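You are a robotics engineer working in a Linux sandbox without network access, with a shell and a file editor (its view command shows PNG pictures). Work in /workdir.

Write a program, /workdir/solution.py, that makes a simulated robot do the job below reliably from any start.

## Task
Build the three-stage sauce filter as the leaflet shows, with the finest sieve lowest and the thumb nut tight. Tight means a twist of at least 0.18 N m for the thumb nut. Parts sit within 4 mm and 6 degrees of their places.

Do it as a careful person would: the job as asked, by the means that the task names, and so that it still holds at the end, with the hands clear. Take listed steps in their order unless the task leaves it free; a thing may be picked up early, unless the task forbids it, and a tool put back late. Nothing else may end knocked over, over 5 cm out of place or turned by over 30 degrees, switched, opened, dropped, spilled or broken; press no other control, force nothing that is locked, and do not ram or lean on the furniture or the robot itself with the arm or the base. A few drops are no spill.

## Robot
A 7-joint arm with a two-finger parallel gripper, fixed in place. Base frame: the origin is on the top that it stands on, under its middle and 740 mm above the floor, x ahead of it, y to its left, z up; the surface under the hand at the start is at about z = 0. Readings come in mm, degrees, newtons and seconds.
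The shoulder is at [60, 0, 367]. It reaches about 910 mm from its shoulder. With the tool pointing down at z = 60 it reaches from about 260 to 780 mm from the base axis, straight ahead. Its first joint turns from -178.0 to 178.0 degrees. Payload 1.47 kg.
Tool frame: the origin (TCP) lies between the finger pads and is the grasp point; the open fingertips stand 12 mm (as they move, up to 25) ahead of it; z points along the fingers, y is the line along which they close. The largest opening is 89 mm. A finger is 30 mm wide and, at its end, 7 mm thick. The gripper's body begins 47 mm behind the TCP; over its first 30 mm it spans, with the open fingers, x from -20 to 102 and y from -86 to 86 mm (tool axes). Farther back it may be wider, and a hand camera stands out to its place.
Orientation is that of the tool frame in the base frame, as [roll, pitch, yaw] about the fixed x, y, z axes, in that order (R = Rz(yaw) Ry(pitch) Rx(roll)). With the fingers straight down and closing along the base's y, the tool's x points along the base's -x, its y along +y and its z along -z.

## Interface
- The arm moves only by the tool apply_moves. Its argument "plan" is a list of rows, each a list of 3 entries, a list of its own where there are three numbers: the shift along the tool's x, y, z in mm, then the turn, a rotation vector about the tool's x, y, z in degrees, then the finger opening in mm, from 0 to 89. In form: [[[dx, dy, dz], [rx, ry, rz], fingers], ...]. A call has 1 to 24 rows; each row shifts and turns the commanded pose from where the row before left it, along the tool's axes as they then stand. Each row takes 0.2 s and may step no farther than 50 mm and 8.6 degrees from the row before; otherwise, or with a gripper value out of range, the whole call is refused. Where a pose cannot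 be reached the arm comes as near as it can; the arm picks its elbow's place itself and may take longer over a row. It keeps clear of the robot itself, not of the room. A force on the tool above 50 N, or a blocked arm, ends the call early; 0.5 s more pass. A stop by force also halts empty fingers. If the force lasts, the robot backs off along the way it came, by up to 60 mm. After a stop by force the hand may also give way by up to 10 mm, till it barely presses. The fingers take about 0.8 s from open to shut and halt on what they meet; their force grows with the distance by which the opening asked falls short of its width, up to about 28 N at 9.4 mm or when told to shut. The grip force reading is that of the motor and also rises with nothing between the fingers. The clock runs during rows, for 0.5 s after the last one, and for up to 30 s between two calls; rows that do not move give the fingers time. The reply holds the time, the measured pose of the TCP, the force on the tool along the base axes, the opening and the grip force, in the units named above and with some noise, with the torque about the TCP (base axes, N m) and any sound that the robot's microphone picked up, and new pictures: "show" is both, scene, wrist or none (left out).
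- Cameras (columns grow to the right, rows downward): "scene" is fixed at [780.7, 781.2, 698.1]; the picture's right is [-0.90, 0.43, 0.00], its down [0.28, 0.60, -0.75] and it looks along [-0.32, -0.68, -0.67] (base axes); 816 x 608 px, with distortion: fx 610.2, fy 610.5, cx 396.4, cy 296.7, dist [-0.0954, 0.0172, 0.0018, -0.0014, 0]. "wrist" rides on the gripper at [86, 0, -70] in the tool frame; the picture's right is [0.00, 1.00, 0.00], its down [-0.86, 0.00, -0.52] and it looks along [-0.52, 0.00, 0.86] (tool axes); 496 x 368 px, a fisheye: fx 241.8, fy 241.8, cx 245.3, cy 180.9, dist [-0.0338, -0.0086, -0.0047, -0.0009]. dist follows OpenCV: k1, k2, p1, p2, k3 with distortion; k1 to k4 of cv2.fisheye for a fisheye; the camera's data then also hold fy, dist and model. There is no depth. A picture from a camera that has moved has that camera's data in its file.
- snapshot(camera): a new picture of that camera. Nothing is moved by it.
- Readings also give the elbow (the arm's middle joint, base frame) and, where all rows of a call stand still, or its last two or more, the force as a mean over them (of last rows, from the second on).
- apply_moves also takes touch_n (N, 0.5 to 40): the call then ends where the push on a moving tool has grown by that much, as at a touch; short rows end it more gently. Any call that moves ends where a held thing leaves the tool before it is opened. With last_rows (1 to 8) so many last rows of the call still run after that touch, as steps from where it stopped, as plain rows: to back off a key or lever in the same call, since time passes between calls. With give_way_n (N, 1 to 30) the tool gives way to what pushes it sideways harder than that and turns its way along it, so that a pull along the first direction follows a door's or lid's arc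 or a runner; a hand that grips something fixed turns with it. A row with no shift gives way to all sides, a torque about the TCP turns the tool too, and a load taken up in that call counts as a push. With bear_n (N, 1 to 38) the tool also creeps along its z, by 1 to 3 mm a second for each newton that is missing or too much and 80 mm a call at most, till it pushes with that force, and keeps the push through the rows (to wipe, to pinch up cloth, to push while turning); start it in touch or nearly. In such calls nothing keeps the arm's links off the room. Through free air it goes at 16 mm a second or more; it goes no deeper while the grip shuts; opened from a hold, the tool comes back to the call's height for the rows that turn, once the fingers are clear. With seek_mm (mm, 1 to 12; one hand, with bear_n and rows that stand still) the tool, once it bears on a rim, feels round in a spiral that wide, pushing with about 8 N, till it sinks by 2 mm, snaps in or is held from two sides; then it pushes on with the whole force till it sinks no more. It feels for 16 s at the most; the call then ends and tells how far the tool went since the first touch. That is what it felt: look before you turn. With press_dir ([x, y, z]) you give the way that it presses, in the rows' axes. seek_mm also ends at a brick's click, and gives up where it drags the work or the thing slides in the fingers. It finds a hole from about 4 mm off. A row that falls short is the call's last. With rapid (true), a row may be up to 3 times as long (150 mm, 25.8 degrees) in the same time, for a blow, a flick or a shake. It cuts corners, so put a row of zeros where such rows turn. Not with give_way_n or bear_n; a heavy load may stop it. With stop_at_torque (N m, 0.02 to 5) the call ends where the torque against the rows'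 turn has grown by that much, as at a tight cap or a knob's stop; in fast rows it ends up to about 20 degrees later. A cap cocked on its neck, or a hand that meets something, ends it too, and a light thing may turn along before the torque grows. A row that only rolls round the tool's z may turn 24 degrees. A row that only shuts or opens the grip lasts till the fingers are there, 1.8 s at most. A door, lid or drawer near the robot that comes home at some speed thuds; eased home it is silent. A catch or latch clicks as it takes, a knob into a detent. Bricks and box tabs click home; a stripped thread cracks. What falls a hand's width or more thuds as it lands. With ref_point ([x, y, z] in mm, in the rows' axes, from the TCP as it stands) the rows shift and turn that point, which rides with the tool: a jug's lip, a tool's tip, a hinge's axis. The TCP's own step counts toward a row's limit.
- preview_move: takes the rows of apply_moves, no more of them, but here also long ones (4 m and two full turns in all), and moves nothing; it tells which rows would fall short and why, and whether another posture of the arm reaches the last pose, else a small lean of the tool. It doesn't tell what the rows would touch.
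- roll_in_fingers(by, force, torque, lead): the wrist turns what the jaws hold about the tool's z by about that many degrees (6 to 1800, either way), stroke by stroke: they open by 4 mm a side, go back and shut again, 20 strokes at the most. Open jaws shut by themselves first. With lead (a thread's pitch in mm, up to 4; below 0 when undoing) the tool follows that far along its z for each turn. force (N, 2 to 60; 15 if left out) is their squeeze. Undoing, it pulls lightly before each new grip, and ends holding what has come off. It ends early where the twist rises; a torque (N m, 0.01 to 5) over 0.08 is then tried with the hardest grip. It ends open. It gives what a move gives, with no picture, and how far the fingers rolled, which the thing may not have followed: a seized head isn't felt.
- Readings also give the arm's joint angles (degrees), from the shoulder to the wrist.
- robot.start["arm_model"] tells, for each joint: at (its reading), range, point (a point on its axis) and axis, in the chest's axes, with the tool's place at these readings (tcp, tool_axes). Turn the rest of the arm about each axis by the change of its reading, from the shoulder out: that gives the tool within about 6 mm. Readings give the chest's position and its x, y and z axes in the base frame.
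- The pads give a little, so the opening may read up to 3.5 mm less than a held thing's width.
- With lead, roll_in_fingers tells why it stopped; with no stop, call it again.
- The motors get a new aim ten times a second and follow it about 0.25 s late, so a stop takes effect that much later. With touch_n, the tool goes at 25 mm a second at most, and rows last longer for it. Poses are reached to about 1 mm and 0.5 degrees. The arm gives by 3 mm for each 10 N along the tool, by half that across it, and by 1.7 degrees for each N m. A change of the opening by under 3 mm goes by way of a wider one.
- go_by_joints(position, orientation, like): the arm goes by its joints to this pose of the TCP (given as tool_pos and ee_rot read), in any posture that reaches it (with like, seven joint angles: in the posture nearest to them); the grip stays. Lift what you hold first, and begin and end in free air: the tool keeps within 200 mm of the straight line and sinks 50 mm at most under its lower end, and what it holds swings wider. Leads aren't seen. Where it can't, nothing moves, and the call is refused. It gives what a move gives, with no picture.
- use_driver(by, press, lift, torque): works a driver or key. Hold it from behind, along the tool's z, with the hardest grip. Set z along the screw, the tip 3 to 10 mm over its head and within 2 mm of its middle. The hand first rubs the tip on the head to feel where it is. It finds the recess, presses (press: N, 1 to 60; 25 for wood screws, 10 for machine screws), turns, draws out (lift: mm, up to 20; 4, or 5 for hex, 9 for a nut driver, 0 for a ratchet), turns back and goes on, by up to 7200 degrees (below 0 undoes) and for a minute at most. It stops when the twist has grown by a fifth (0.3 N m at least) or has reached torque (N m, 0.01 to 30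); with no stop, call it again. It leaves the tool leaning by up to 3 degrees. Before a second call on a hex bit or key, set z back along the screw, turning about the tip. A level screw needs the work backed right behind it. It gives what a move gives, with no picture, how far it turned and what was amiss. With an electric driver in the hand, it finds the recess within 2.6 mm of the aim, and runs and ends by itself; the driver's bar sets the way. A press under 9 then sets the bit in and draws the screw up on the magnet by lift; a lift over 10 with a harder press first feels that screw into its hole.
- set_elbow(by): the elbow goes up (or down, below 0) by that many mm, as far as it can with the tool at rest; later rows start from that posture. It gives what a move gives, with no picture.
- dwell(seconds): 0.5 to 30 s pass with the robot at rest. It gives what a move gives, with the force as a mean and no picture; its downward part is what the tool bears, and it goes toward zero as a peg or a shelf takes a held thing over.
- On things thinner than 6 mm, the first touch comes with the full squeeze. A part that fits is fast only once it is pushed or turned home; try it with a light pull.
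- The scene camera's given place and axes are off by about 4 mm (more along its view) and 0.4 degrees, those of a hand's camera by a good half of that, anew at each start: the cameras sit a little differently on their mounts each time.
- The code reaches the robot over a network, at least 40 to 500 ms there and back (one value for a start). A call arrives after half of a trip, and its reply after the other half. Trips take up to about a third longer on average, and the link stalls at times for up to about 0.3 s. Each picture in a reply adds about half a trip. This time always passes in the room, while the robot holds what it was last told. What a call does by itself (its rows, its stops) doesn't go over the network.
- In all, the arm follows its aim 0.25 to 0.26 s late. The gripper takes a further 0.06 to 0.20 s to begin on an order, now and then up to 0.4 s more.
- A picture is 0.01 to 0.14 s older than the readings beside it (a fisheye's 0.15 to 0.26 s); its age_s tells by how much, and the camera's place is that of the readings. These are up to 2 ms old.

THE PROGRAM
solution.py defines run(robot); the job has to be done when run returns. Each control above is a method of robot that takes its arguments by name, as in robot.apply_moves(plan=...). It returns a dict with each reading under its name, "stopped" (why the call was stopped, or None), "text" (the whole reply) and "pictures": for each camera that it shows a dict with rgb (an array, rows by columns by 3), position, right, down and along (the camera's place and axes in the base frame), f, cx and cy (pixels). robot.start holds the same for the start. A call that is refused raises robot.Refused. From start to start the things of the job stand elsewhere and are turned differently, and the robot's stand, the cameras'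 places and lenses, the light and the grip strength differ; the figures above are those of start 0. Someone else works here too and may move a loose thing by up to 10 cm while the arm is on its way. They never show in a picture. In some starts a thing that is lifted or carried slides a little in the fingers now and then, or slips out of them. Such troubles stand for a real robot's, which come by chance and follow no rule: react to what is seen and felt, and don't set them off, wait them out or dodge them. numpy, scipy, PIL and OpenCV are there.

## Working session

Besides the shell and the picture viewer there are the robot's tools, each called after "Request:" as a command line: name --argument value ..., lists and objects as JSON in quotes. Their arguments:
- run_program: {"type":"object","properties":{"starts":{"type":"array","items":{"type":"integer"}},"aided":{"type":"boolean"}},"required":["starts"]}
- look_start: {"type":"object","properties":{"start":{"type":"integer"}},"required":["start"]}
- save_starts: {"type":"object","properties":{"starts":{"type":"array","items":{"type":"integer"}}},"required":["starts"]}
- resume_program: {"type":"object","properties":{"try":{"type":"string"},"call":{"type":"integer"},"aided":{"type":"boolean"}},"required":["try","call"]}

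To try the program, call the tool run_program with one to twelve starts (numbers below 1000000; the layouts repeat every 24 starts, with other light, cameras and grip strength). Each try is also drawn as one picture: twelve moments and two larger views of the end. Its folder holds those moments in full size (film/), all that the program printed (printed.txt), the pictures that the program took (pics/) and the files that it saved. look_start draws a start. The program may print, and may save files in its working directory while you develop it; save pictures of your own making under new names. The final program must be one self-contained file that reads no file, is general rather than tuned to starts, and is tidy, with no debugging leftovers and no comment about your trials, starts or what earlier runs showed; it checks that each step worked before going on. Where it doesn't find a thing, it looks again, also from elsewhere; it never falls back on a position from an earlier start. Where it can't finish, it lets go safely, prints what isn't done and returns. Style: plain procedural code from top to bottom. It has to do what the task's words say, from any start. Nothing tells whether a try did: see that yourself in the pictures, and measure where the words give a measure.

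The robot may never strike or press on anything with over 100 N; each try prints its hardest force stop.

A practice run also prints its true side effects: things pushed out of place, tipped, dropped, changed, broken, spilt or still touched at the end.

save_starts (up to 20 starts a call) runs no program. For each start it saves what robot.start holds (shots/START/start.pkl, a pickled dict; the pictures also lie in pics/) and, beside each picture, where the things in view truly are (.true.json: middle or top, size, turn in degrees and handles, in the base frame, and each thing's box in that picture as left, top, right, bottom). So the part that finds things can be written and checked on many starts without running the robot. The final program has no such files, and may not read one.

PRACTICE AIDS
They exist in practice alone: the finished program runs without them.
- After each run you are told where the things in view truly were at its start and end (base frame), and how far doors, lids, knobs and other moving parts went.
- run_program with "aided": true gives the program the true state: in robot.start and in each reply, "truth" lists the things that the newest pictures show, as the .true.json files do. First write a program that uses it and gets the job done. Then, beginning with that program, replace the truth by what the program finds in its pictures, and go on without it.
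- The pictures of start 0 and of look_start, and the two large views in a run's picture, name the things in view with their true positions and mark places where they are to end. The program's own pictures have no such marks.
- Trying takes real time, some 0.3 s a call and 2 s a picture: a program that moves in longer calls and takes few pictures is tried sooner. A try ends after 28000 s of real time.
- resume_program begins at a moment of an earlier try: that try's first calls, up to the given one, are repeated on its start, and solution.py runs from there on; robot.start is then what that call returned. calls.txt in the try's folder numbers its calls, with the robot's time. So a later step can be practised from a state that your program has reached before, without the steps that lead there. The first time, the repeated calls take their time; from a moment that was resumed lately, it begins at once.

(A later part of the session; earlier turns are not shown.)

```bash
cd /workdir && cat src/g_plan.py src/h_move.py
```

```text
# ---------------------------------------------------------------- planning

# Each part's mate, where it ends along the mate's x axis, its height in the end, and how far it goes in.
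JOINT = {
    "jar": ("stand", SEAT, 13, 4), "sleeve": ("stand", 0, 13, 116), "arm": ("stand", 0, 95, 34), "nut": ("arm", 0, 121, 8),
    "funnel": ("arm", SEAT, 69, 34), "blue": ("funnel", 0, 114, 7), "yellow": ("blue", 0, 132, 7),
    "red": ("yellow", 0, 150, 7), "cup": ("red", 0, 167.6, 7), "plate": ("cup", 0, 175.5, 35), "lid": ("cup", 0, 203.3, 7),
}

# Each part's width in the fingers, the height of the fingertips on it, how much higher they go when the hand leans,
# and how far the hand may lean as it fits the part.
GRIP = {
    "jar": (54, 20, 4, 60), "sleeve": (26.4, 52, 0, 60), "arm": (26, 9.5, 8, 40), "nut": (33, 6, 12, 0),
    "funnel": (58, 37, 12, 40), "blue": (58, 9.5, 8, 40), "yellow": (58, 9.5, 8, 40), "red": (58, 9.5, 8, 40),
    "cup": (58, 16, 4, 60), "plate": (13, 13, 0, 10), "lid": (20, 12.5, 14, 30),
}

# For a part that is taken from the side or from below: its greatest width, the height at which it has that,
# and the tilt at which it is put down on its way to being upright.
BELLY = {
    "jar": (54, 28, 90), "sleeve": (26.4, 41, 90), "arm": (26, 15, 0), "nut": (33, 16.5, 90), "funnel": (58, 43, 90),
    "blue": (58, 15.5, 90), "yellow": (58, 15.5, 90), "red": (58, 15.5, 90), "cup": (58, 25, 90),
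    "plate": (49.5, 1.2, 40), "lid": (60, 8, 50),
}
HOVER = 90.0
hand = {"opening": 89.0, "part": None}


def skin_points(boxes, step):
    """Points all over some boxes."""
    points = []
    for box in boxes:
        axes = [np.linspace(low, high, int(np.ceil((high - low) / step)) + 1) for low, high in box.T]
        grid = np.stack(np.meshgrid(*axes), -1).reshape(-1, 3)
        points.append(grid[box_gap(box, grid) > -0.01])
    return np.vstack(points)


PALM_POINTS = skin_points(PALM, 20)
SIZE = {name: np.linalg.norm(form["points"], axis=1).max() for name, form in FORM.items()}


@lru_cache(64)
def hand_points(opening):
    return np.vstack([skin_points(pads(opening), 7.5), skin_points(fingers(opening)[2:], 14), PALM_POINTS])


def room(points, skip=()):
    """The least distance of points from the table, the robot's base and all things but some; 40 at the most."""
    points = points.reshape(-1, 3)
    low, high = points.min(0), points.max(0)
    least = min(40, low[2] + 1, fixture_gap(points[::7]).min() - 5)
    if np.linalg.norm(np.clip([0, 40], low[:2], high[:2]) - [0, 40]) < 270:
        least = min(least, robot_gap(points).min() - 3)
    for name, T in world.items():
        reach = SIZE[name] + least + 5
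        if least > 0 and name not in skip and np.linalg.norm(np.clip(T[:3, 3], low, high) - T[:3, 3]) < reach:
            offsets = points - T[:3, 3]
            near = points[np.einsum("ij,ij->i", offsets, offsets) < reach ** 2]
            bore = -drum_gap(26, 9, 99, carry(inverse(T), near)) if name == "cup" else -np.inf
            least = min(least, np.maximum(gap(name, T, near), bore).min(initial=least))
    return least


def hand_room(poses, opening, skip):
    """The least distance of the hand, in some poses, from all things but some. The thin post is looked at on its own."""
    least = room(np.array([carry(T, hand_points(opening)) for T in poses]), skip)
    if "stand" in world:
        post = np.vstack([carry(inverse(T) @ world["stand"], np.outer(np.linspace(20, 122, 18), UP)) for T in poses])
        least = min(least, *(box_gap(box, post).min() - 7 for box in fingers(opening) + PALM))
    return least


def link_room(joints):
    """The least distance of the arm's links from the table and all that is round it."""
    links = forward(joints)[1].reshape(-1, 3)
    near = [gap(name, T, links).min() for name, T in world.items()
            if np.linalg.norm(links - T[:3, 3], axis=1).min() < SIZE[name] + 100]
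    return min(links[:, 2].min(), fixture_gap(links).min(), *near) - 52


def posture(T, near, weight=1 / 150):
    """The best joint angles for a pose and their cost; None and infinity if it is out of reach."""
    q = postures(T)
    if not len(q):
        return None, np.inf
    cost = strain(q) + (((q - near) * weight) ** 2).sum(1)
    return q[cost.argmin()], cost.min()


def landing(T, rise, near):
    """Joint angles from which the tool comes down to a pose by a rise, and their cost."""
    low, cost = posture(T, near, 1 / 200)
    if low is None:
        return None, np.inf
    high, more = posture(shifted(T, rise), low, 1 / 60)
    return high, (cost + more) / 2


def width(name, grip):
    """How wide a part is where a grip has it."""
    return (GRIP if grip[2, 2] < -0.42 else BELLY)[name][0]


def hold(name, azimuth, lean, higher, deeper):
    """The tool's pose in a part's axes for one way of holding it. A leaning hand may reach past the part's axis."""
    R = turn(UP, azimuth) @ np.diag([1.0, -1, -1]) @ turn([0, 1, 0], lean)
    if abs(lean) <= 60:
        _, height, extra, _ = GRIP[name]
        tip = (height + higher + extra * abs(np.sin(np.radians(lean)))) * UP + deeper * R[:, 2] * [1, 1, 0]
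    else:
        tip = BELLY[name][1] * UP + higher * R[:, 0] + deeper * R[:, 2]
    return frame(R, tip - fingertip(width(name, R)) * R[:, 2])


def depths(lean):
    """The choices for how high and how deep the fingers take a part, each with its cost."""
    if abs(lean) > 60:
        return [(higher, deeper, abs(higher) / 8 + (9 - deeper) / 5) for higher in (0, 6, -6, 11, -11) for deeper in (9, 4)]
    shallow = 2 * np.sin(np.radians(lean)) ** 2
    return [(0, 0, shallow), (3, 0, shallow + 1)] + ([(0, 8, 0)] if lean else [])


def way_in(T):
    """The direction, nearest to straight up, in which the open fingers pass a part."""
    return unit(UP - T[2, 1] * T[:3, 1])


def cramped(distance, least):
    return np.inf if distance < least else 6 / (distance - least + 1) - 6 / (41 - least)


def gape(name, grip):
    """The opening with which the fingers leave a part."""
    return width(name, grip) + (6 if name == "plate" else 10)


def approach(name, pose, grip):
    """What it costs to bring the open fingers down to a grip on a part, and how far to open them for it."""
    T, shut, best = pose @ grip, width(name, grip), (np.inf, None)
    for opening, least, cost in ((shut + 20, 2.5, 0), (shut + 8, 0.5, 5)):
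        if cost < best[0]:
            way = [shifted(T, rise * way_in(T)) for rise in (0, 15, 35, 60, HOVER)]
            clear = min(hand_room(way, opening, [name]), hand_room([T], shut, [name]))
            best = min(best, (cost + cramped(clear, least), opening), key=lambda one: one[0])
    return best


def place_cost(name, pose, grip, rise, near):
    """What it costs to bring a held part down to a pose; also gives the joint angles to start from."""
    joints, cost = landing(pose @ grip, rise * UP, near)
    if joints is None or link_room(joints) < 15:
        return np.inf, None
    way = [shifted(pose @ grip, z * UP) for z in np.linspace(0, max(rise, 60), 4)]
    return cost + cramped(hand_room(way, gape(name, grip), [name, "cup"] if name == "plate" else [name]), 1.5), joints


def centre(name):
    points = FORM[name]["points"]
    return (points.min(0) + points.max(0)) / 2 * [name == "arm", 0, 1]


def best_place(name, grip, goal, rise, near):
    """The best way to turn a held part about its upright axis at a goal: cost, the part's pose, joint angles."""
    turns = [0] if name == "arm" and rise > 40 else range(0, 360, 15)
    poses = [moved(goal, np.r_[0, 0, 0, 0, 0, a], carry(goal, centre(name))) for a in turns]
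    best = (np.inf, None, None)
    for least, T in sorted(((landing(T @ grip, rise * UP, near)[1], T) for T in poses), key=lambda one: one[0]):
        if least >= best[0]:
            break
        cost, joints = place_cost(name, T, grip, rise, near)
        best = min(best, (cost, T, joints), key=lambda one: one[0])
    return best


def upright(name, T):
    """A round part's pose, turned so that its y axis is level."""
    if name == "arm" or abs(T[2, 2]) > 0.9999:
        return T
    y = unit(np.cross(UP, T[:3, 2]))
    return frame(np.array([np.cross(y, T[:3, 2]), y, T[:3, 2]]).T, T[:3, 3])


def seat(name):
    """Where a part belongs, going by its mate's pose."""
    mate, offset, height, depth = JOINT[name]
    mouth = carry(world[mate], [offset, 0, height + depth - world[mate][2, 3]])
    return frame(turn(UP, bearing(world["stand"][:3, 0])), [mouth[0], mouth[1], height])


def free_spot(name, tried=()):
    """A place on the table or a board, in easy reach and clear of everything, where a part can rest for a while."""
    size = np.linalg.norm(FORM[name]["points"] - centre(name), axis=1).max()
    places = carry(world["stand"], spots(np.array([50.0, 0, 0]), (190, 380), 15)).reshape(-1, 3)
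    edge = np.min([np.full(len(places), 99.0)] + [box_gap(block(-95, 95, -140, 140, -999, 999), carry(inverse(T), places))
                                                  for other, T in world.items() if "board" in other], 0)
    places[:, 2] = np.where(edge < 0, 10, 0)
    clear = np.min([gap(other, T, places + z * UP) for other, T in world.items() for z in (10, 40, 110)
                    if other != name and "board" not in other], 0) - size
    from_stack = np.linalg.norm(places - carry(world["stand"], [50, 0, 0]), axis=1)
    reach = np.linalg.norm(places - arm["shoulder"] * [1, 1, 0], axis=1)
    score = np.minimum(clear, 70) + np.minimum(clear - 12, 0) * 10 + np.minimum(from_stack, 190) / 3 - abs(reach - 450) / 4
    score -= 100 * ((edge > -size - 5) & (edge < size + 25)) + np.linalg.norm(places - world[name][:3, 3], axis=1) / 25
    for place in tried:
        score -= 200 * (np.linalg.norm(places - place, axis=1) < 100)
    if "leaflet" in world:
        score += np.minimum(gap("leaflet", world["leaflet"], places + 150 * UP), 220) / 5
    return places[score.argmax()]


def best_rest(name, grip, spot, tilt, near):
    """The best way to put a held part down on a spot, tilted so far toward where the hand would be upright."""
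    R = turn(np.cross(UP, grip[:3, 2]), tilt)
    return best_place(name, grip, resting(name, R, centre(name), spot), 40, near)


def best_pick(name, spot, tilt, most_lean, near, banned):
    """The best way to take a part so that it can be put on a spot with a tilt or, with no spot, be fitted.
    Gives the cost, the part's pose, the tool's pose in the part's axes and the joint angles above it."""
    poses = [upright(name, world[name])]
    if name == "sleeve":
        poses.append(poses[0] @ frame(turn([0, 1, 0], 180), [0, 0, 82]))
    options = []
    for T in poses:
        for azimuth in range(0, 360, 90 if name == "arm" else 15):
            for lean in range(-most_lean, most_lean + 1, 10):
                tool = T @ hold(name, azimuth, lean, 0, 0)
                if tool[2, 2] < -0.35 and not any(np.abs(tool - old)[:3, :3].max() < 0.15 for old in banned):
                    joints, cost = landing(tool, HOVER * way_in(tool), near)
                    cost += ((abs(lean) - tilt) / 25) ** 2 + (angle(tool[:3, 2], -UP) / 35) ** 2 * (tilt > 0)
                    options += [(cost + more, T, (azimuth, lean, *depth), joints) for *depth, more in depths(lean)]
    best, places = (np.inf, None, None, None), {}
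    for cost, T, way, joints in sorted(options, key=lambda one: one[0]):
        if cost + min(places.values(), default=0) * 0.5 >= best[0] or cost > 25:
            break
        grip = hold(name, *way)
        cost += approach(name, T, grip)[0]
        if cost < best[0]:
            key = way if name == "arm" else way[1:]
            if key not in places:
                places[key] = (best_place(name, grip, seat(name), JOINT[name][3] + 25, near) if spot is None else
                               best_rest(name, grip, spot, tilt, near))[0]
            cost += places[key] + cramped(link_room(joints), 12)
            best = min(best, (cost, T, grip, joints), key=lambda one: one[0])
    return best


def choose_pick(name, to_fit, near, banned):
    """The best way to take a part, and whether it can be fitted as it is then held.
    If not, it is to be stood up somewhere else first, or at the least laid on its side there."""
    best, direct = (np.inf, None, None, None), False
    if to_fit:
        best, direct = best_pick(name, None, 0, GRIP[name][3], near, banned), True
    lying = world[name][2, 2] < 0.7
    for tilt, most_lean, detour in [(0, 60, 8)] + ([(BELLY[name][2], 150, 16)] if lying else []):
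        if best[0] > detour + 3:
            cost, *plan = best_pick(name, free_spot(name), tilt, most_lean, near, banned)
            if cost + detour < best[0]:
                best, direct = (cost + detour, *plan), False
    return best, direct


def awkward_parts(near):
    """The parts that lie on the stand, or that will be hard to get at once the filter grows beside them."""
    now, names = dict(world), []
    for name in ORDER:
        if name in now:
            on_stand = gap("stand", now["stand"], carry(now[name], FORM[name]["points"])).min() < 8
            names += [name] if on_stand or choose_pick(name, True, near, [])[0][0] > 20 else []
        world[name] = seat(name)
    world.clear()
    world.update(now)
    return names


def posture_room(joints):
    """The least distance of the arm, the hand and what it holds from everything else."""
    T, name = forward(joints)[0][0], hand["part"]
    least = min(link_room(joints), hand_room([T], hand["reply"]["opening"], [name]))
    return min(least, room(carry(T @ inverse(hand["grip"]), FORM[name]["points"][::4]), [name])) if name else least


def leg_room(a, b, ends):
    """By how much a way that goes straight in the joints is clear. Less room is asked for near the ends of the route."""
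    q = np.linspace(a, b, int(np.abs(b - a)[:6].max() / 4 + abs(b - a)[6] / 15) + 3)
    poses = forward(q)[0]
    tcp = poses[:, :3, 3]
    stray = np.linalg.norm(tcp - np.linspace(tcp[0], tcp[-1], len(q)), axis=1).max()
    if tcp[:, 2].min() < min(tcp[0, 2], tcp[-1, 2]) - 40 or stray > 170:
        return -np.inf
    least = np.inf
    for joints, T in zip(q[1:], poses[1:]):
        wanted = min(25, *(clear - 3 + 0.15 * np.linalg.norm(T[:3, 3] - place) for place, clear in ends))
        least = min(least, posture_room(joints) - wanted)
        if least < -25:
            return -np.inf
    return least


def stopovers(q):
    """Postures near a given one, with the hand lifted, drawn toward the robot or turned more upright."""
    T = forward(q)[0][0]
    out = (T[:3, 3] - arm["shoulder"]) * [1, 1, 0]
    reach, found = np.linalg.norm(out), []
    for R in (T[:3, :3], swing(T[:3, 2], unit(T[:3, 2] - 2 * UP)) @ T[:3, :3]):
        for height in (190, 260, 330, 400):
            for most in (900, 560, 400):
                place = arm["shoulder"] * [1, 1, 0] + unit(out) * np.clip(reach, 270, most) + max(height, T[2, 3]) * UP
                joints, cost = posture(frame(R, place), q, 1 / 45)
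                if cost < 14 and all(np.abs(joints - other).max() > 4 for other in found + [q]):
                    found.append(joints)
    return found


def route(start, end):
    """The shortest row of postures that takes the arm to another one clear of everything, or else the clearest."""
    ends = [(forward(q)[0][0, :3, 3], posture_room(q)) for q in (start, end)]
    if leg_room(start, end, ends) >= 0:
        return [end]
    early, halfway, late = (stopovers(start + share * (end - start)) for share in (0, 0.5, 1))
    ways = [[]] + [[q] for q in early + halfway + late] + [[a, b] for a in early for b in halfway + late]
    ways += [[a, b] for a in halfway for b in late] + [[a, b, c] for a in early[::2] for b in halfway[::2] for c in late[::2]]
    ways.sort(key=lambda via: np.linalg.norm(np.diff([start, *via, end], axis=0)[:, :6], axis=1).sum() + 15 * len(via))
    legs, best = {}, (-np.inf, None)
    for via in ways:
        least = np.inf
        for a, b in zip([start, *via], [*via, end]):
            if least > best[0] and (id(a), id(b)) not in legs:
                legs[id(a), id(b)] = leg_room(a, b, ends)
            least = min(least, legs.get((id(a), id(b)), -np.inf))
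        best = max(best, (least, [*via, end]), key=lambda one: one[0])
        if best[0] >= 0 or len(legs) > 300:
            break
    say("route", "", best[0], None)
    return best[1]


# ---------------------------------------------------------------- moving

class Slipped(Exception):
    """The part has left the fingers."""


def take_note(reply, aim):
    """Keeps the newest readings and the commanded pose; tells whether a move got to its end."""
    arrived = not reply["stopped"] and not any("out of reach" in key for key in reply)
    hand["reply"], hand["aim"] = reply, aim if arrived else pose_of(reply)
    name = hand["part"]
    if name:
        world[name] = pose_of(reply) @ inverse(hand["grip"])
        if "left the tool" in (reply["stopped"] or "") or reply["opening"] < width(name, hand["grip"]) - 7:
            hand["part"] = None
            raise Slipped
    return arrived


def tool():
    return pose_of(hand["reply"])


def joints_now():
    return np.array(hand["reply"]["joint angles"], float)


def follow(robot, poses, **options):
    """Sends the tool through a row of poses."""
    for k in range(0, len(poses), 24):
        way = [hand["aim"]] + poses[k:k + 24]
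        steps = [inverse(a) @ b for a, b in zip(way, way[1:])]
        rows = [[step[:3, 3].round(3).tolist(), rotvec(step[:3, :3]).round(3).tolist(), hand["opening"]] for step in steps]
        if not take_note(robot.apply_moves(plan=rows, **options), way[-1]):
            return False
    return True


def line(start, goal, step):
    """Poses along the straight way from one pose to another."""
    shift, spin = goal[:3, 3] - start[:3, 3], rotvec(start[:3, :3].T @ goal[:3, :3])
    n = int(np.ceil(max(np.linalg.norm(shift) / step, np.linalg.norm(spin) / 6, 1)))
    return [frame(start[:3, :3] @ turn(spin, np.linalg.norm(spin) * k / n), start[:3, 3] + shift * k / n)
            for k in range(1, n + 1)]


def slide(robot, goal, step=30, **options):
    return follow(robot, line(hand["aim"], goal, step), **options)


def set_fingers(robot, opening):
    hand["opening"] = float(opening)
    follow(robot, [hand["aim"]])


def look(robot, goal=None, show="wrist"):
    """Goes straight to a pose if one is given, comes to rest and gives the cameras' views."""
    if goal is None or not follow(robot, line(hand["aim"], goal, 10) + [goal] * 2, show=show, touch_n=5):
        follow(robot, [hand["aim"]], show=show)
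    return [wrist_view(hand["reply"])] + ([scene_view(hand["reply"])] if show == "both" else [])


def swing_to(robot, joints):
    """Takes the arm straight to a posture; where the robot finds no way by its joints, the tool is led there."""
    T = forward(joints)[0][0]
    angles = Rotation.from_matrix(T[:3, :3]).as_euler("xyz", degrees=True)
    try:
        return take_note(robot.go_by_joints(position=T[:3, 3].tolist(), orientation=angles.tolist(),
                                            like=joints.tolist()), T)
    except robot.Refused:
        way = forward(np.linspace(joints_now(), joints, int(np.abs(joints - joints_now()).max() / 3) + 2))[0]
        return follow(robot, [pose for a, b in zip([hand["aim"], *way[1:]], way[1:]) for pose in line(a, b, 40)])


def travel(robot, joints):
    """Takes the arm to a posture, over and round whatever is in between; tells whether it got there."""
    way = route(joints_now(), joints)
    return way is not None and all(swing_to(robot, q) for q in way)


def rise_to(robot, height):
    """Lifts the tool straight up to a height."""
    return hand["aim"][2, 3] >= height or slide(robot, shifted(hand["aim"], (height - hand["aim"][2, 3]) * UP))


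def press(robot, force, poses, **options):
    """Goes through a row of poses while pushing straight down with a force."""
    follow(robot, poses, bear_n=force, press_dir=(-hand["aim"][2, :3]).tolist(), **options)
    hand["aim"] = tool()
```

```bash
cd /workdir && cat src/i_survey.py src/z_log.py
```

```text
# ---------------------------------------------------------------- looking over the table

fitted = []


class Stuck(Exception):
    """The job can't go on."""


def view_from_above(robot, place, away, height, show="wrist"):
    """Looks down on a place from a height, with the camera on the side that a direction points to."""
    out = (place - arm["shoulder"]) * [1, 1, 0]
    position = arm["shoulder"] * [1, 1, 0] + unit(out) * np.clip(np.linalg.norm(out), 300, 600) + height * UP
    joints, _ = posture(frame(turn(UP, bearing(away)) @ np.diag([1.0, -1, -1]), position), joints_now())
    if joints is not None:
        travel(robot, joints)
    return look(robot, show=show)


def strip():
    """The part of the table that the things lie on."""
    return world["stand"] @ frame(p=[50, 0, 0]), (300, 500)


def far_side():
    """The direction across the strip that points away from the robot."""
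    across = world["stand"][:3, 0]
    return across * np.sign(across @ (strip()[0][:3, 3] - arm["shoulder"]))


def remount(views, mount):
    views[0]["camera"]["mount"] = mount
    for view in views:
        view["T"] = view["told"] @ mount


def find(name, views, area, least=SEEN):
    """Looks for a thing and notes where it is; tells whether it was found."""
    if name == "leaflet":
        sides = [strip()[0] @ frame(turn(UP, a)) @ frame(p=[190, 0, 0]) for a in (0, 180)]
        q, T = search_flat(name, views, sides, 170)
    elif "board" in name:
        q, T = search_flat(name, views, [strip()[0] @ frame(p=[0, 240 if "left" in name else -240, 0])], 70)
    else:
        q, T = search(name, views, area)
    say("find", name, q, T)
    if q > least:
        world[name] = T
    return q > least


def tune_cameras(views, scene):
    """Corrects both cameras' mounts by the things found so far."""
    names = [name for name in world if name in ORDER + ["stand"]]
    things = [[FORM[name], world[name], [5, 5, 2, 3, 3, 3] if name in ORDER else [5, 5, 0.3, 0.01, 0.01, 2]]
              for name in names]
    remount(views, calibrate(views, things + [[FINGER_EDGES, None, [1e-3] * 6]], [3, 3, 3, 0.2, 0.2, 0.2], (1.5, 1, 0.7)))
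    world.update({name: thing[1] for name, thing in zip(names, things)})
    things = [[FORM[name], world[name], [0.01] * 6] for name in names]
    remount([scene], calibrate([scene], things, [4, 4, 6, 0.4, 0.4, 0.4], (6, 4, 2.5, 1.5, 1, 0.7)))


def survey(robot):
    """Finds the stand, the leaflet, the boards and the parts."""
    first = wrist_view(robot.start)
    eye = scene_view(robot.start)["T"]
    centre = eye[:3, 3] - eye[:3, 2] * eye[2, 3] / eye[2, 2]
    rise_to(robot, 340)
    views = []
    for offset in (0, 40, -40):
        out = turn(UP, offset) @ ((centre - arm["shoulder"]) * [1, 1, 0])
        views += view_from_above(robot, arm["shoulder"] + out, out, 340)
        remount(views + [first], calibrate(views + [first], [[FINGER_EDGES, None, [1e-3] * 6]], [3, 3, 3, 0.2, 0.2, 0.2],
                                           (6, 4, 2.5, 1.5, 1, 0.7)))
        learn_table(views + [first], centre)
        if find("stand", views, (frame(p=centre), (300, 300)), 0.35):
            break
    else:
        raise Stuck("the stand was not found")
    views, scenes = [], []
    along = np.cross(UP, far_side())
    for offset in np.array([1, 0, -1]) * np.copysign(270, along @ (tool()[:3, 3] - strip()[0][:3, 3])):
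        wrist, scene = view_from_above(robot, strip()[0][:3, 3] + offset * along, far_side(), 310, "both")
        views.append(wrist)
        scenes.append(scene)
    scene = max(scenes, key=lambda view: view["free"].mean())
    learn_table(views, strip()[0][:3, 3])
    learn_table([scene], strip()[0][:3, 3])
    find("stand", views, (world["stand"], (200, 200)))
    for name in ("blue", "yellow", "red", "sleeve", "arm", "lid", "plate"):
        find(name, views, strip())
    tune_cameras(views, scene)
    for name in ("leaflet", "left board", "right board"):
        find(name, views + [scene], None, 0.15)
    across = [world[name][:3, 0] for name in ("stand", "leaflet", "left board", "right board") if name in world]
    skew = np.median([(bearing(way) - bearing(far_side()) + 90) % 180 - 90 for way in across])
    table["middle"] = frame(turn(UP, bearing(far_side()) + skew), strip()[0][:3, 3])
    find("holder", views, strip(), 0.4)
    for name in ("nut", "funnel", "cup", "jar"):
        if find(name, views + [scene], strip()) and name == "funnel":
            world.setdefault("holder", frame(p=world["funnel"][:3, 3] * [1, 1, 0] + 10 * UP))
    for name in ORDER:
        if name in world:
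            world[name] = refit(name, world[name], views)[1]
    for name in ORDER:
        if name not in world:
            hunt(robot, name)


def hunt(robot, name):
    """Looks for a part from several sides; tells whether it was found."""
    world.pop(name, None)
    rise_to(robot, 310)
    hand["opening"] = 89.0
    along = np.cross(UP, far_side())
    for height, back, swivel, area in ((310, 0, 0, (300, 500)), (290, 90, 35, (300, 500)), (360, 170, -35, (450, 650))):
        views = []
        for offset in np.array([1, 0, -1]) * np.copysign(250, along @ (tool()[:3, 3] - strip()[0][:3, 3])):
            place = strip()[0][:3, 3] + offset * along - back * far_side()
            wrist, scene = view_from_above(robot, place, turn(UP, swivel) @ far_side(), height, "both")
            views.append(wrist)
        if find(name, views + [scene], (strip()[0], area)):
            return True
    return False


def move_filter(shift):
    """Notes that the stand has moved, with all that is on it."""
    for name in ["stand"] + fitted:
        world[name] = shift @ world[name]


def find_stand_again(robot):
    """Looks for the stand round about where it was, from several sides."""
    rise_to(robot, 340)
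    for swivel in (0, 70, -70):
        away = turn(UP, swivel) @ far_side()
        views = view_from_above(robot, strip()[0][:3, 3] - 60 * away, away, 340, "both")
        held = {hand["part"]: world[hand["part"]]} if hand["part"] else {}
        q, T = search_flat("stand", [without(view, held) for view in views], [world["stand"]], 130)
        say("again", "stand", q, T)
        if q > SEEN - 0.05:
            return move_filter(T @ inverse(world["stand"]))
    raise Stuck("the stand is no longer to be seen")


def track(name, views, reach=130):
    """Brings a loose thing's pose up to date; where it is gone from its place, looks round about.
    Tells whether it shows."""
    q, T = refit(name, world[name], views)
    say("track", name, q, T)
    if q < SEEN + 0.1 or name in fallen:
        if name == "leaflet":
            other_q, other = search_flat(name, views, [world[name]], reach)
        else:
            other_q, other = search(name, views, (frame(p=carry(world[name], middle(name)) * [1, 1, 0]), (reach, reach)))
        say("   search", name, other_q, other)
        if other_q > q + 0.06:
            q, T = refit(name, other, views)
    if q > SEEN - 0.04:
        world[name] = T
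    return q > SEEN - 0.04


def watch(views, target):
    """Checks that the other loose things in view are still where they were."""
    for name, T in list(world.items()):
        if name not in [target, "stand", "holder"] + fitted and "board" not in name and shown(name, T, views) > 0.6:
            if max(quality(name, settle(name, T, [view]), [view]) for view in screened(name, T, views)) < 0.22:
                track(name, views)


# ---- development only: record every call
import pickle as _pickle, time as _time, traceback as _tb, copy as _copy
_run = run
_L = []
def say(tag, name, q, T):
    s = "" if T is None else f"{np.round(T[:3, 3], 1).tolist()} tilt {angle(T[:3, 2], UP):.1f}@{bearing(T[:3, 2]):.0f} yaw {bearing(T[:3, 0]):.1f}"
    print(f"#{len(_L[0].log) - 1} t{hand['reply']['time_s']:.0f} {tag} {name} {q:.2f} {s}")
class _Logged:
    def __init__(self, robot):
        self._r = robot; self.start = robot.start; self.Refused = robot.Refused; self.log = [("start", {}, robot.start, None)]
    def __getattr__(self, name):
        f = getattr(self._r, name)
        def call(**kw):
            if hand['reply']['time_s'] > 1000: raise RuntimeError('watchdog')
            st = _copy.deepcopy({"world": world, "table": table, "fallen": fallen, "cameras": cameras, "fitted": fitted, "hand": {k: v for k, v in hand.items() if k != "reply"}})
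            try: r = f(**kw)
            except self.Refused as e:
                self.log.append((name, kw, {"refused": str(e)}, st)); print("REFUSED", name, e); raise
            self.log.append((name, kw, r, st))
            if r.get("stopped") or "heard" in r or "out of reach" in r["text"]:
                print(f"#{len(self.log) - 1}  !", str(r.get("stopped")).split(";")[0].replace("the force on the tool changed by as much as was asked", "touch"), [(k, v) for k, v in r.items() if "heard" in k or "reach" in k], r.get("contact_force"))
            return r
        return call
import io as _io, builtins as _b
_out = _io.StringIO()
def print(*a): _b.print(*a, file=_out)
def run(robot):
    _L.append(_Logged(robot))
    try: _run(_L[0])
    except Exception: print(_tb.format_exc()[-900:])
    finally:
        _pickle.dump(_L[0].log, open("log.pkl", "wb")); open("out.txt", "w").write(_out.getvalue())
        _b.print("cpu", round(_time.process_time(), 1), "fitted", len(fitted), "|".join(l for l in _out.getvalue().splitlines() if l[:1] not in "#{")[-500:])
```

```bash
cd /workdir && cat src/j_work.py
```

```text
# ---------------------------------------------------------------- taking a part

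def distance(name, a, b):
    """How far apart two poses of a part are: at its grip (mm) and in its axis (degrees)."""
    point, k = GRIP[name][1] * UP, 0 if name == "arm" else 2
    return np.linalg.norm(carry(a, point) - carry(b, point)), angle(a[:3, k], b[:3, k])


def aligned(name, T, like):
    """A round part's pose, turned about its own axis till it is nearest to another."""
    return T if name == "arm" else frame(swing(like[:3, 2], T[:3, 2]) @ like[:3, :3], T[:3, 3])


def draw_back(robot, rise):
    slide(robot, shifted(hand["aim"], rise * way_in(hand["aim"])))


def let_go(robot, rise=70):
    """Opens the fingers and draws the hand back."""
    name, hand["part"] = hand["part"], None
    set_fingers(robot, gape(name, hand["grip"]))
    draw_back(robot, rise)


def pick(robot, name, plan, banned):
    """Takes a part as planned, if it is where the plan has it, and lifts it. Grips that fail are banned."""
    _, planned, grip, joints = plan
    world[name] = planned
    if not travel(robot, joints):
        banned.append(planned @ grip)
        draw_back(robot, 50)
        return False
    hand["opening"] = width(name, grip) + 20.0
    views = look(robot, show="both")
    if not track(name, views[:1]) and not track(name, views):
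        del world[name]
        return False
    watch(views, name)
    apart, turned = distance(name, planned, world[name])
    pose = aligned(name, world[name], planned)
    T, opening = pose @ grip, approach(name, pose, grip)[1]
    if apart > 25 or turned > 8 or opening is None:
        return False
    close = look(robot, shifted(T, 40 * way_in(T)))
    q, pose = refit(name, world[name], close)
    say("close", name, q, pose)
    if q < SEEN or distance(name, pose, world[name])[0] > 8:
        track(name, close)
        draw_back(robot, 50)
        return False
    pose = world[name] = aligned(name, refit(name, pose, close + views[:1])[1], planned)
    T, hand["opening"] = pose @ grip, float(opening)
    above = shifted(T, 35 * way_in(T))
    follow(robot, line(hand["aim"], above, 5) + line(above, T, 4), touch_n=4)
    if np.linalg.norm((T - tool())[:3, 3]) > 3:
        say("blocked", name, 0, inverse(T) @ tool())
        banned.append(T)
        draw_back(robot, 70)
        return False
    set_fingers(robot, 0)
    held = inverse(tool()) @ pose
    held[1, 3] -= carry(held, carry(grip, 15 * UP) * UP)[1]
    hand["part"], hand["grip"] = name, inverse(held)
    say("shut", name, hand["reply"]["opening"], held)
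    if abs(hand["reply"]["opening"] - width(name, grip) + 0.5) > 3:
        banned.append(T)
        let_go(robot, HOVER)
        return False
    off, clear = shifted(T, 10 * UP), shifted(T, max(HOVER, JOINT[name][3] + 10) * UP)
    follow(robot, line(hand["aim"], off, 5) + line(off, clear, 20))
    return True


def take(robot, name, to_fit):
    """Gets a part into the fingers; tells whether it can be fitted as it is held."""
    banned = []
    for attempt in range(12):
        if name not in world and not hunt(robot, name):
            raise Stuck(f"the {name} was not found")
        plan, direct = choose_pick(name, to_fit, joints_now(), banned)
        say("plan" if direct else "aside", name, plan[0], plan[1])
        if np.isinf(plan[0]):
            banned.clear()
            rise_to(robot, 280)
            away = turn(UP, 40 * (attempt % 3 - 1)) @ far_side()
            views = view_from_above(robot, world[name][:3, 3], away, 280, "both")
            watch(views, name)
            if not track(name, views):
                del world[name]
        elif pick(robot, name, plan, banned):
            return direct
    raise Stuck(f"the {name} could not be taken")


def measure_grip(view):
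    """Finds how the part sits in the fingers; it may have slid down in them or, after a knock, have tilted."""
    name, held = hand["part"], inverse(hand["grip"])
    views = [dict(nearby(view), T=inverse(view["tool"]) @ view["T"])]
    down = -view["tool"][2, :3] * [1, 0, 1]
    sideways = 0.3 if name == "nut" else 0.8
    guesses = [(0, 0, [sideways, 0.5, 0.3, 0.2, 0.2, 0.3], 0.05)]
    guesses += [(slid, 0, [sideways / 2, 0.5, 1, 0.2, 0.2, 0.3], 0) for slid in (3, 5.5, 8, 11, 14)]
    if name != "nut":
        guesses += [(slid, tilt, [2, 0.5, 2, 0.2, 5, 0.3], -0.14) for slid in (0, 6) for tilt in (-20, -7, 7, 20)]
    best = (0, 0, held)
    for slid, tilt, slack, bonus in guesses:
        if best[0] < 0.8 + bonus:
            guess = moved(held, np.r_[slid * down, 0, tilt, 0], fingertip(width(name, hand["grip"])) * UP)
            T = fit(FORM[name], guess, views, slack, (4, 2.5, 1.5, 1.0, 0.7))
            q = quality(name, T, views)
            aside = np.linalg.norm(np.cross(carry(T, centre(name)) - carry(held, centre(name)), down))
            best = max(best, (q + bonus - 0.025 * min(aside, 3), q, T), key=lambda one: one[0])
    say("grip", name, best[1], inverse(held) @ best[2])
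    if best[1] > SEEN:
        hand["grip"] = inverse(best[2])
    world[name] = view["tool"] @ inverse(hand["grip"])


def over(goal, turned, height):
    """The tool's pose that has the held part at a height over its goal."""
    return shifted(frame(turned, goal[:3, 3]) @ hand["grip"], height * UP)


def put_aside(robot, name):
    """Puts the held part down on a free spot: upright if the grip allows, or else on its side."""
    tried, tilt = [], 0 if hand["grip"][2, 2] < -0.42 else BELLY[name][2]
    for _ in range(4):
        tried.append(free_spot(name, tried))
        _, goal, joints = best_rest(name, hand["grip"], tried[-1], tilt, joints_now())
        if joints is not None and travel(robot, joints):
            measure_grip(look(robot)[0])
            slide(robot, over(goal, goal[:3, :3], 14))
            slide(robot, over(goal, goal[:3, :3], -14), 1.5, touch_n=2)
            say("put", name, 0, world[name])
            return let_go(robot)
    raise Stuck(f"there is nowhere to put the {name}")


# ---------------------------------------------------------------- fitting a part

HOME = 2.8
STACK = ORDER[ORDER.index("funnel"):]


def locate(name, T, views):
    """Fits a level thing of known height to the views, from a pose that may be some millimetres off."""
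    views = screened(name, T, views)
    guesses = [T, sweep(name, T, views, 21, 3)[1]]
    poses = [fit(FORM[name], guess, views, [3, 3, 0.01, 0.01, 0.01, 3], (4, 2.5, 1.5, 1.0, 0.7)) for guess in guesses]
    return max(((quality(name, T, views), T) for T in poses), key=lambda one: one[0])


def measure_mate(name, views):
    """Finds the part's mate anew; tells whether it shows."""
    mate = JOINT[name][0]
    q, T = locate(mate, world[mate], views)
    say("mate", mate, q, T)
    if q > 0.2:
        move_filter(T @ inverse(world[mate]))
    return q > 0.2


def still_to_go(name):
    return world[name][2, 3] - JOINT[name][2]


def lower(robot, name, first=()):
    """Lowers the held part, after some first poses, till it meets something; tells whether it did."""
    top = first[-1] if first else hand["aim"]
    way = still_to_go(name) + top[2, 3] - hand["aim"][2, 3] + 5
    touched = not follow(robot, [*first, *line(top, shifted(top, -way * UP), 1.5 if way < 20 else 3)], touch_n=3)
    say("pushed", name, still_to_go(name), inverse(seat(name)) @ world[name])
    return touched


def feel_in(robot, name):
    """Feels for the way in where the held part bears on a rim, and lowers it on."""
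    for _ in range(2):
        before = still_to_go(name)
        if before > HOME:
            press(robot, 8, [hand["aim"]] * 2, seek_mm=4)
            say("sought", name, still_to_go(name), inverse(seat(name)) @ world[name])
        if not HOME < still_to_go(name) < before - 1.5:
            break
        lower(robot, name)


def centre_on_ring(robot, name):
    """Eases the held part, within its play, toward the ring's axis, so that the stack grows straight."""
    off = (seat("funnel") - world[name])[:3, 3] * [1, 1, 0]
    if np.linalg.norm(off) > 0.6:
        slide(robot, shifted(hand["aim"], unit(off) * min(np.linalg.norm(off), 1.5)), 0.8)
        say("eased", name, np.linalg.norm(off), inverse(seat("funnel")) @ world[name])


def catch_thread(robot):
    """Turns the nut on the stud; tells, by a light pull, whether the thread has caught."""
    press(robot, 5, [hand["aim"]] * 2, seek_mm=3)
    say("sought", "nut", still_to_go("nut"), inverse(seat("nut")) @ world["nut"])
    turned = moved(hand["aim"], np.r_[0, 0, 0, 0, 0, -min(138, 165 - joints_now()[6])], world["nut"][:3, 3])
    press(robot, 3, line(hand["aim"], turned, 30))
    seated = hand["aim"]
    follow(robot, [shifted(seated, 3.5 * UP)] * 4)
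    pull = -hand["reply"].get("mean force", hand["reply"]["contact_force"])[2]
    say("pull", "nut", pull, inverse(seat("nut")) @ world["nut"])
    slide(robot, shifted(seated, UP))
    return pull > 1.5


def tighten(robot):
    """Screws the nut down; tells whether the twist rose as it should."""
    hand["part"] = None
    set_fingers(robot, gape("nut", hand["grip"]))
    R = swing(tool()[:3, 2], -UP) @ tool()[:3, :3]
    axis = frame(R, world["nut"][:3, 3] + (GRIP["nut"][1] + fingertip(GRIP["nut"][0])) * UP)
    slide(robot, axis @ inverse(tool()) @ hand["aim"])
    tight = False
    for _ in range(5):
        reply = robot.roll_in_fingers(by=1800, force=15, torque=0.26, lead=1.25)
        take_note(reply, pose_of(reply))
        say("rolled", "nut", reply["fingers rolled"], tool())
        tight = "torque asked" in (reply["stopped"] or "")
        if tight:
            break
    hand["opening"] = reply["opening"]
    draw_back(robot, 70)
    return tight


def push_home(robot, name, turned, views, attempt):
    """Lowers the held part into its mate; tells whether it got all the way, or for the nut onto the thread."""
    depth = JOINT[name][3]
    views = look(robot, over(seat(name), seat(name)[:3, :3] if name == "arm" else turned, depth + 8)) + views
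    measure_grip(views[0])
    measure_mate(name, views)
    top = over(seat(name), seat(name)[:3, :3] if name == "arm" else turned, depth + 3)
    if not lower(robot, name, line(hand["aim"], top @ inverse(tool()) @ hand["aim"], 2.5)):
        return False
    if name == "nut":
        return still_to_go(name) > 3 and catch_thread(robot)
    if attempt or name in ("sleeve", "arm"):
        feel_in(robot, name)
    home = -4 < still_to_go(name) <= HOME
    if home and name in STACK:
        centre_on_ring(robot, name)
    return home


def fit_part(robot, name):
    """Takes the held part to its place and fits it, still holding it; tells whether that worked."""
    rise = JOINT[name][3] + 25
    for attempt in range(4):
        near = np.r_[joints_now()[:6], -70] if name == "nut" else joints_now()
        _, T, joints = best_place(name, hand["grip"], seat(name), rise, near)
        if joints is None or not travel(robot, joints):
            return False
        views = look(robot)
        measure_grip(views[0])
        if not measure_mate(name, views):
            find_stand_again(robot)
        elif push_home(robot, name, T[:3, :3], views, attempt):
            return True
        else:
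            slide(robot, shifted(hand["aim"], (rise - still_to_go(name)) * UP), 10)
    return False


def sits(name, views):
    """Whether the views show a part level in its place; if so, notes just where."""
    q, level = locate(name, seat(name), views)
    hidden = screened(name, level, views)
    free = fit(FORM[name], level, hidden, [3, 3, 3, 3, 3, 3], (4, 2.5, 1.5, 1.0, 0.7))
    say("level", name, q, inverse(seat(name)) @ level)
    say("free", name, quality(name, free, hidden), inverse(seat(name)) @ free)
    askew = abs(free[2, 3] - level[2, 3]) > 4 or angle(free[:3, 2], UP) > 5
    if name == "plate":
        if q < 0.1:
            return False
    elif q < SEEN - 0.04 or askew and quality(name, free, hidden) > q + 0.06:
        return False
    world[name] = level
    measured = (name == "plate" or JOINT[name][0] not in STACK) and measure_mate(name, views)
    return distance(name, level, seat(name))[0] < (4 if measured else 12)


def perched(name, views):
    """The likeliest pose for a part that has come to rest askew on its mate."""
    views, pivot = screened(name, seat(name), views), carry(seat(name), centre(name))
    guesses = [moved(seat(name), np.r_[0, 0, 4, tilt * heading(a)], pivot) for tilt in (10, 20, 32) for a in range(0, 360, 45)]
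    guesses += [shifted(seat(name), z * UP) for z in range(0, JOINT[name][3] + 4, 4)]
    tries = sorted((sweep(name, T, views, 9, 3) for T in guesses), key=lambda one: -one[0])
    poses = [settle(name, T, views, (4, 2.5, 1.5, 1.0, 0.7)) for _, T in tries[:5]]
    return max(poses, key=lambda T: quality(name, T, views))


def in_place(robot, name):
    """Looks where a part has got to after it left the fingers; tells whether it sits in its place."""
    hand["opening"] = 89.0
    views, left_at = look(robot), world[name]
    if np.linalg.norm((left_at - seat(name))[:2, 3]) < 60:
        if sits(name, views):
            return True
        rise_to(robot, 300)
        views += view_from_above(robot, seat(name)[:3, 3], turn(UP, 70) @ tool()[:3, 0], 300)
        if sits(name, views):
            return True
        world[name] = perched(name, views)
        fallen.add(name)
    else:
        world[name] = resting(name, left_at[:3, :3], np.zeros(3), left_at[:3, 3] * [1, 1, 0])
    if not track(name, look(robot, show="both"), 160):
        del world[name]
    return False


# ---------------------------------------------------------------- the job

def slipped(robot, name):
    print(f"The {name} slipped out of the fingers.")
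    fallen.add(name)
    rise_to(robot, max(200, tool()[2, 3] + 60))


def clear_away(robot, name):
    """Moves a part to a free spot, where that can be done."""
    for _ in range(3):
        if name not in world or np.isinf(choose_pick(name, False, joints_now(), [])[0][0]):
            return
        try:
            take(robot, name, False)
            return put_aside(robot, name)
        except Slipped:
            slipped(robot, name)
            in_place(robot, name)


def build(robot, name):
    """Gets one part into its place."""
    for _ in range(9):
        try:
            if not (take(robot, name, True) and fit_part(robot, name)):
                put_aside(robot, name)
                continue
            if name == "nut":
                done = tighten(robot)
            else:
                let_go(robot)
                done = True
        except Slipped:
            slipped(robot, name)
            done = name != "nut"
        if in_place(robot, name) and done:
            return fitted.append(name)
    raise Stuck(f"the {name} could not be fitted")


def set_down(robot):
    """Lowers what the hand holds till it rests on something, and lets go."""
    try:
        slide(robot, shifted(hand["aim"], -hand["aim"][2, 3] * UP), 4, touch_n=3)
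        let_go(robot)
    except Slipped:
        pass


def run(robot):
    learn_arm(robot.start)
    take_note(robot.start, pose_of(robot.start))
    try:
        survey(robot)
        for name in awkward_parts(joints_now()):
            clear_away(robot, name)
        for name in ORDER:
            build(robot, name)
        print("The filter is built and the thumb nut is tight.")
    except (Stuck, robot.Refused) as trouble:
        print(f"Not done: {trouble}. Still to fit: {', '.join(name for name in ORDER if name not in fitted)}.")
        if hand["part"]:
            set_down(robot)
    rise_to(robot, 340)
```

```bash
cd /workdir && cat rv2.py ed.py t29.py t19.py o.sh par.sh; ls runs | tail -50 | tr '\n' ' '; ./o.sh 014_start58 "plan nut" "ZZZ" | head -60
```

```text
# like rv.py, but raw crop beside the overlay
from rv import *
ims=[]
for a in sys.argv[1:]:
    if '_start' in a: L=log(a); continue
    p=(a+'::').split(':'); i=int(p[0]); restore(L,i); v=G['scene_view' if p[2] else 'wrist_view'](L[i][2])
    items=[(G['FORM'][n],G['world'][n]) for n in p[1].split(',')]
    uv=np.vstack([G['edges_in'](dict(v,free=v['free']*0+1),f,T)[1] for f,T in items]); c=(uv.min(0)+uv.max(0))/2; k=np.ptp(uv,axis=0).max()/2+10
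    box=tuple(np.maximum(np.r_[c-k,c+k],0).astype(int))
    ims.append(np.vstack([overlay(G,v,[],box=box,s=260,gamma=.5),overlay(G,v,items,box=box,s=260,gamma=.5)]))
save('rv.png',grid(ims,min(6,len(ims))))
def sub(path, old, new):
    path='/workdir/src/'+path+'.py'; s=open(path).read(); assert s.count(old)==1, (path, s.count(old), old[:60]); open(path,'w').write(s.replace(old,new))
def between(path, a, b, new):
    path='/workdir/src/'+path+'.py'; s=open(path).read(); i=s.index(a); j=s.index(b,i) if b else len(s); open(path,'w').write(s[:i]+new+s[j:])
from t28 import *
def show_plan(n,q=np.array([0,0,0,110,0,60,0.]),to_fit=True):
    t0=time.time(); (c,T,g,j),d=choose_pick(n,to_fit,q,[])
    if T is None: return print('   ',n,'none')
    tl=T@g; lean=angle(g[:3,2],-UP); tilt=0 if lean<65 else BELLY[n][2]
    pj=best_place(n,g,seat(n),JOINT[n][3]+25,q) if d else best_rest(n,g,free_spot(n),tilt,q)
    print('   ',n,'direct' if d else f'aside{tilt}',f'{c:.1f} lean {lean:.0f} slant {angle(tl[:3,2],-UP):.0f}','hi',j.round().astype(int),'appr',np.round(approach(n,T,g),1),'place',f'{pj[0]:.1f}',pj[2].round().astype(int),f'{time.time()-t0:.0f}s')
if __name__=='__main__':
  for a in sys.argv[1:]:
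    run,n=a.split(':'); after_survey(run); print(a); show_plan(n)
    for m in ORDER[:ORDER.index(n)]: world[m]=seat(m)
    show_plan(n)
# estimate vs truth at calls: t19.py RUN names calls...
from t14 import *
L=log(sys.argv[1])
for i in map(int,sys.argv[3:]):
    restore(L,i); tr={t['name']:t for t in L[i][2].get('truth',[])}; out=[]
    for n in sys.argv[2].split(','):
        if NM[n] in tr:
            p=FORM[n]['points']; c=carry(world[n],(p.max(0)+p.min(0)*[1,1,0])/2); t=tr[NM[n]]
            out.append(f"{n} est {np.round(c,1)} true {t['centre']} tilt {t.get('tilt')}")
    print(i,tool()[:3,3],' | '.join(out))
#!/bin/bash
# o.sh RUN from to : compact log
sed -n "/$2/,/${3:-NOTHING}/p" /workdir/runs/$1/out.txt | sed 's/ yaw -\?0\.[0-9]$//; s/ tilt 0\.[0-3]@-\?[0-9]*//; s/ \[\] / /; s/stopped in row/row/; s/, /,/g' | cut -c1-${4:-170}
#!/bin/bash
# par.sh script args... : two procs
cd /workdir; export OMP_NUM_THREADS=1 OPENBLAS_NUM_THREADS=1; s=$1; shift; a=(); b=(); i=0; for x in "$@"; do if ((i++%2)); then a+=($x); else b+=($x); fi; done
python $s "${a[@]}" > o1.txt 2>&1 & python $s "${b[@]}" > o2.txt 2>&1; wait; cat o2.txt o1.txt
002_start1 004_start15 005_start19 006_start0 007_start21 008_start21 009_start0 009_start1 009_start10 009_start11 009_start13 009_start14 009_start16 009_start19 009_start21 009_start4 009_start6 009_start8 010_start0 010_start3 011_start0 011_start12 011_start17 011_start18 012_start35 012_start43 013_start26 013_start28 013_start29 013_start31 013_start32 013_start33 013_start46 013_start47 014_start48 014_start49 014_start51 014_start54 014_start58 014_start60 014_start61 014_start62 014_start63 014_start64 014_start68 014_start69 #102 t248 plan nut 1.64 [336.8,221.2,-0.0]
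#102 t248 route  15.00 
#105 t253 track nut 0.49 [331.8,223.6,-0.0]
#106 t255 close nut 0.42 [331.5,224.0,0.0]
#108 t260 shut nut 33.60 [0.8,0.0,30.0] tilt 179.8@-117 yaw 135.0
#111 t265 grip nut 0.31 [0.1,-0.0,0.1]
#111 t265 mate arm 0.27 [518.1,-110.0,95.0] yaw -136.5
#112 t267 grip nut 0.28 [-0.0,-0.1,0.0]
#112 t267 mate arm 0.24 [518.8,-110.2,95.0] yaw -135.0
#113  ! row 7: touch [0.4,0.0,0.0]
#113 t269 pushed nut 8.37 [-0.8,0.5,8.4] yaw 45.2
#114 t286 sought nut 8.17 [-0.8,3.6,8.2] yaw 44.4
#116 t293 pull nut 0.18 [1.2,3.0,10.2] yaw -92.6
#120 t300 grip nut 0.29 [0.3,0.2,-0.0]
#120 t300 mate arm 0.25 [519.1,-111.0,95.0] yaw -133.6
#121 t301 grip nut 0.24 [0.1,-0.0,0.1]
#121 t301 mate arm 0.27 [519.3,-110.5,95.0] yaw -134.7
#122  ! row 7: touch [0.3,-0.2,0.3]
#122 t303 pushed nut 8.37 [0.8,-0.1,8.4] yaw 44.6
#123 t320 sought nut 8.48 [3.3,0.2,8.5] tilt 0.5@-68 yaw 43.5
#125 t327 pull nut 0.41 [3.8,-1.9,10.5] tilt 0.9@127 yaw -93.1
#129 t334 grip nut 0.29 [0.3,0.1,0.0]
#129 t334 mate arm 0.27 [518.6,-110.7,95.0] yaw -134.9
#130 t335 grip nut 0.25 [0.1,-0.0,0.1]
#130 t335 mate arm 0.23 [518.9,-110.3,95.0] yaw -135.1
#131  ! row 7: touch [-1.0,0.0,1.7]
#131 t337 pushed nut 8.17 [0.0,-0.3,8.2] yaw 45.1
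#132 t355 sought nut 8.17 [3.3,0.1,8.2] yaw 43.9
#134 t361 pull nut -0.03 [3.2,-1.5,11.3] tilt 0.5@156 yaw -92.7
#138 t368 grip nut 0.28 [0.4,0.2,0.0]
#138 t368 mate arm 0.25 [518.9,-110.3,95.0] yaw -135.0
#139 t369 grip nut 0.25 [0.2,-0.0,0.1]
#139 t369 mate arm 0.29 [519.0,-110.2,95.0] yaw -135.1
#140  ! row 6: touch [0.0,-0.6,1.1]
#140 t371 pushed nut 8.37 [0.9,-0.1,8.4] yaw 44.9
#141 t389 sought nut 8.18 [0.2,3.0,8.2] tilt 0.4@-14 yaw 44.0
#143 t395 pull nut 0.35 [1.7,2.7,11.2] tilt 0.7@167 yaw -92.8
#145 t397 route  1.83 
#148 t403 grip nut 0.26 [0.3,0.1,0.1]
#150  ! row 11: touch [-0.4,-0.5,-0.2]
#150 t406 put nut 0.00 [386.7,-305.5,0.4] yaw 105.2
#152 t409 plan nut 1.22 [386.7,-305.5,0.4] yaw 105.2
#154 t411 track nut 0.47 [386.5,-305.3,-0.0] yaw 105.1
#155 t413 close nut 0.45 [386.4,-305.2,0.0] yaw 105.2
#157 t418 shut nut 33.70 [0.0,0.0,30.2] tilt 179.9@-135 yaw 135.1
#158 t420 route  0.84 
#161 t425 grip nut 0.30 [0.4,0.2,0.0]
#161 t425 mate arm 0.27 [519.2,-110.5,95.0] yaw -134.4
#162 t427 grip nut 0.29 [0.1,-0.0,0.1]
#162 t427 mate arm 0.28 [519.2,-110.2,95.0] yaw -135.0
#163  ! row 7: touch [-0.9,-0.5,1.2]
#163 t429 pushed nut 8.20 [0.1,0.4,8.2] yaw 45.1
#164 t446 sought nut 8.20 [2.8,1.0,8.2] tilt 0.7@-57 yaw 44.6
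#166 t453 pull nut 0.30 [4.1,-1.1,11.8] tilt 1.4@140 yaw -92.8
#170 t459 grip nut 0.27 [0.2,-0.0,0.1]
#170 t459 mate arm 0.28 [518.3,-110.6,95.0] yaw -135.8
#171 t461 grip nut 0.25 [-0.0,-0.2,0.1]
#171 t461 mate arm 0.30 [518.6,-110.6,95.0] yaw -135.5
#172  ! row 5: touch [0.1,-0.1,0.2]
#172 t463 pushed nut 8.20 [-0.7,-0.2,8.2] tilt 0.5@1 yaw 45.8
```

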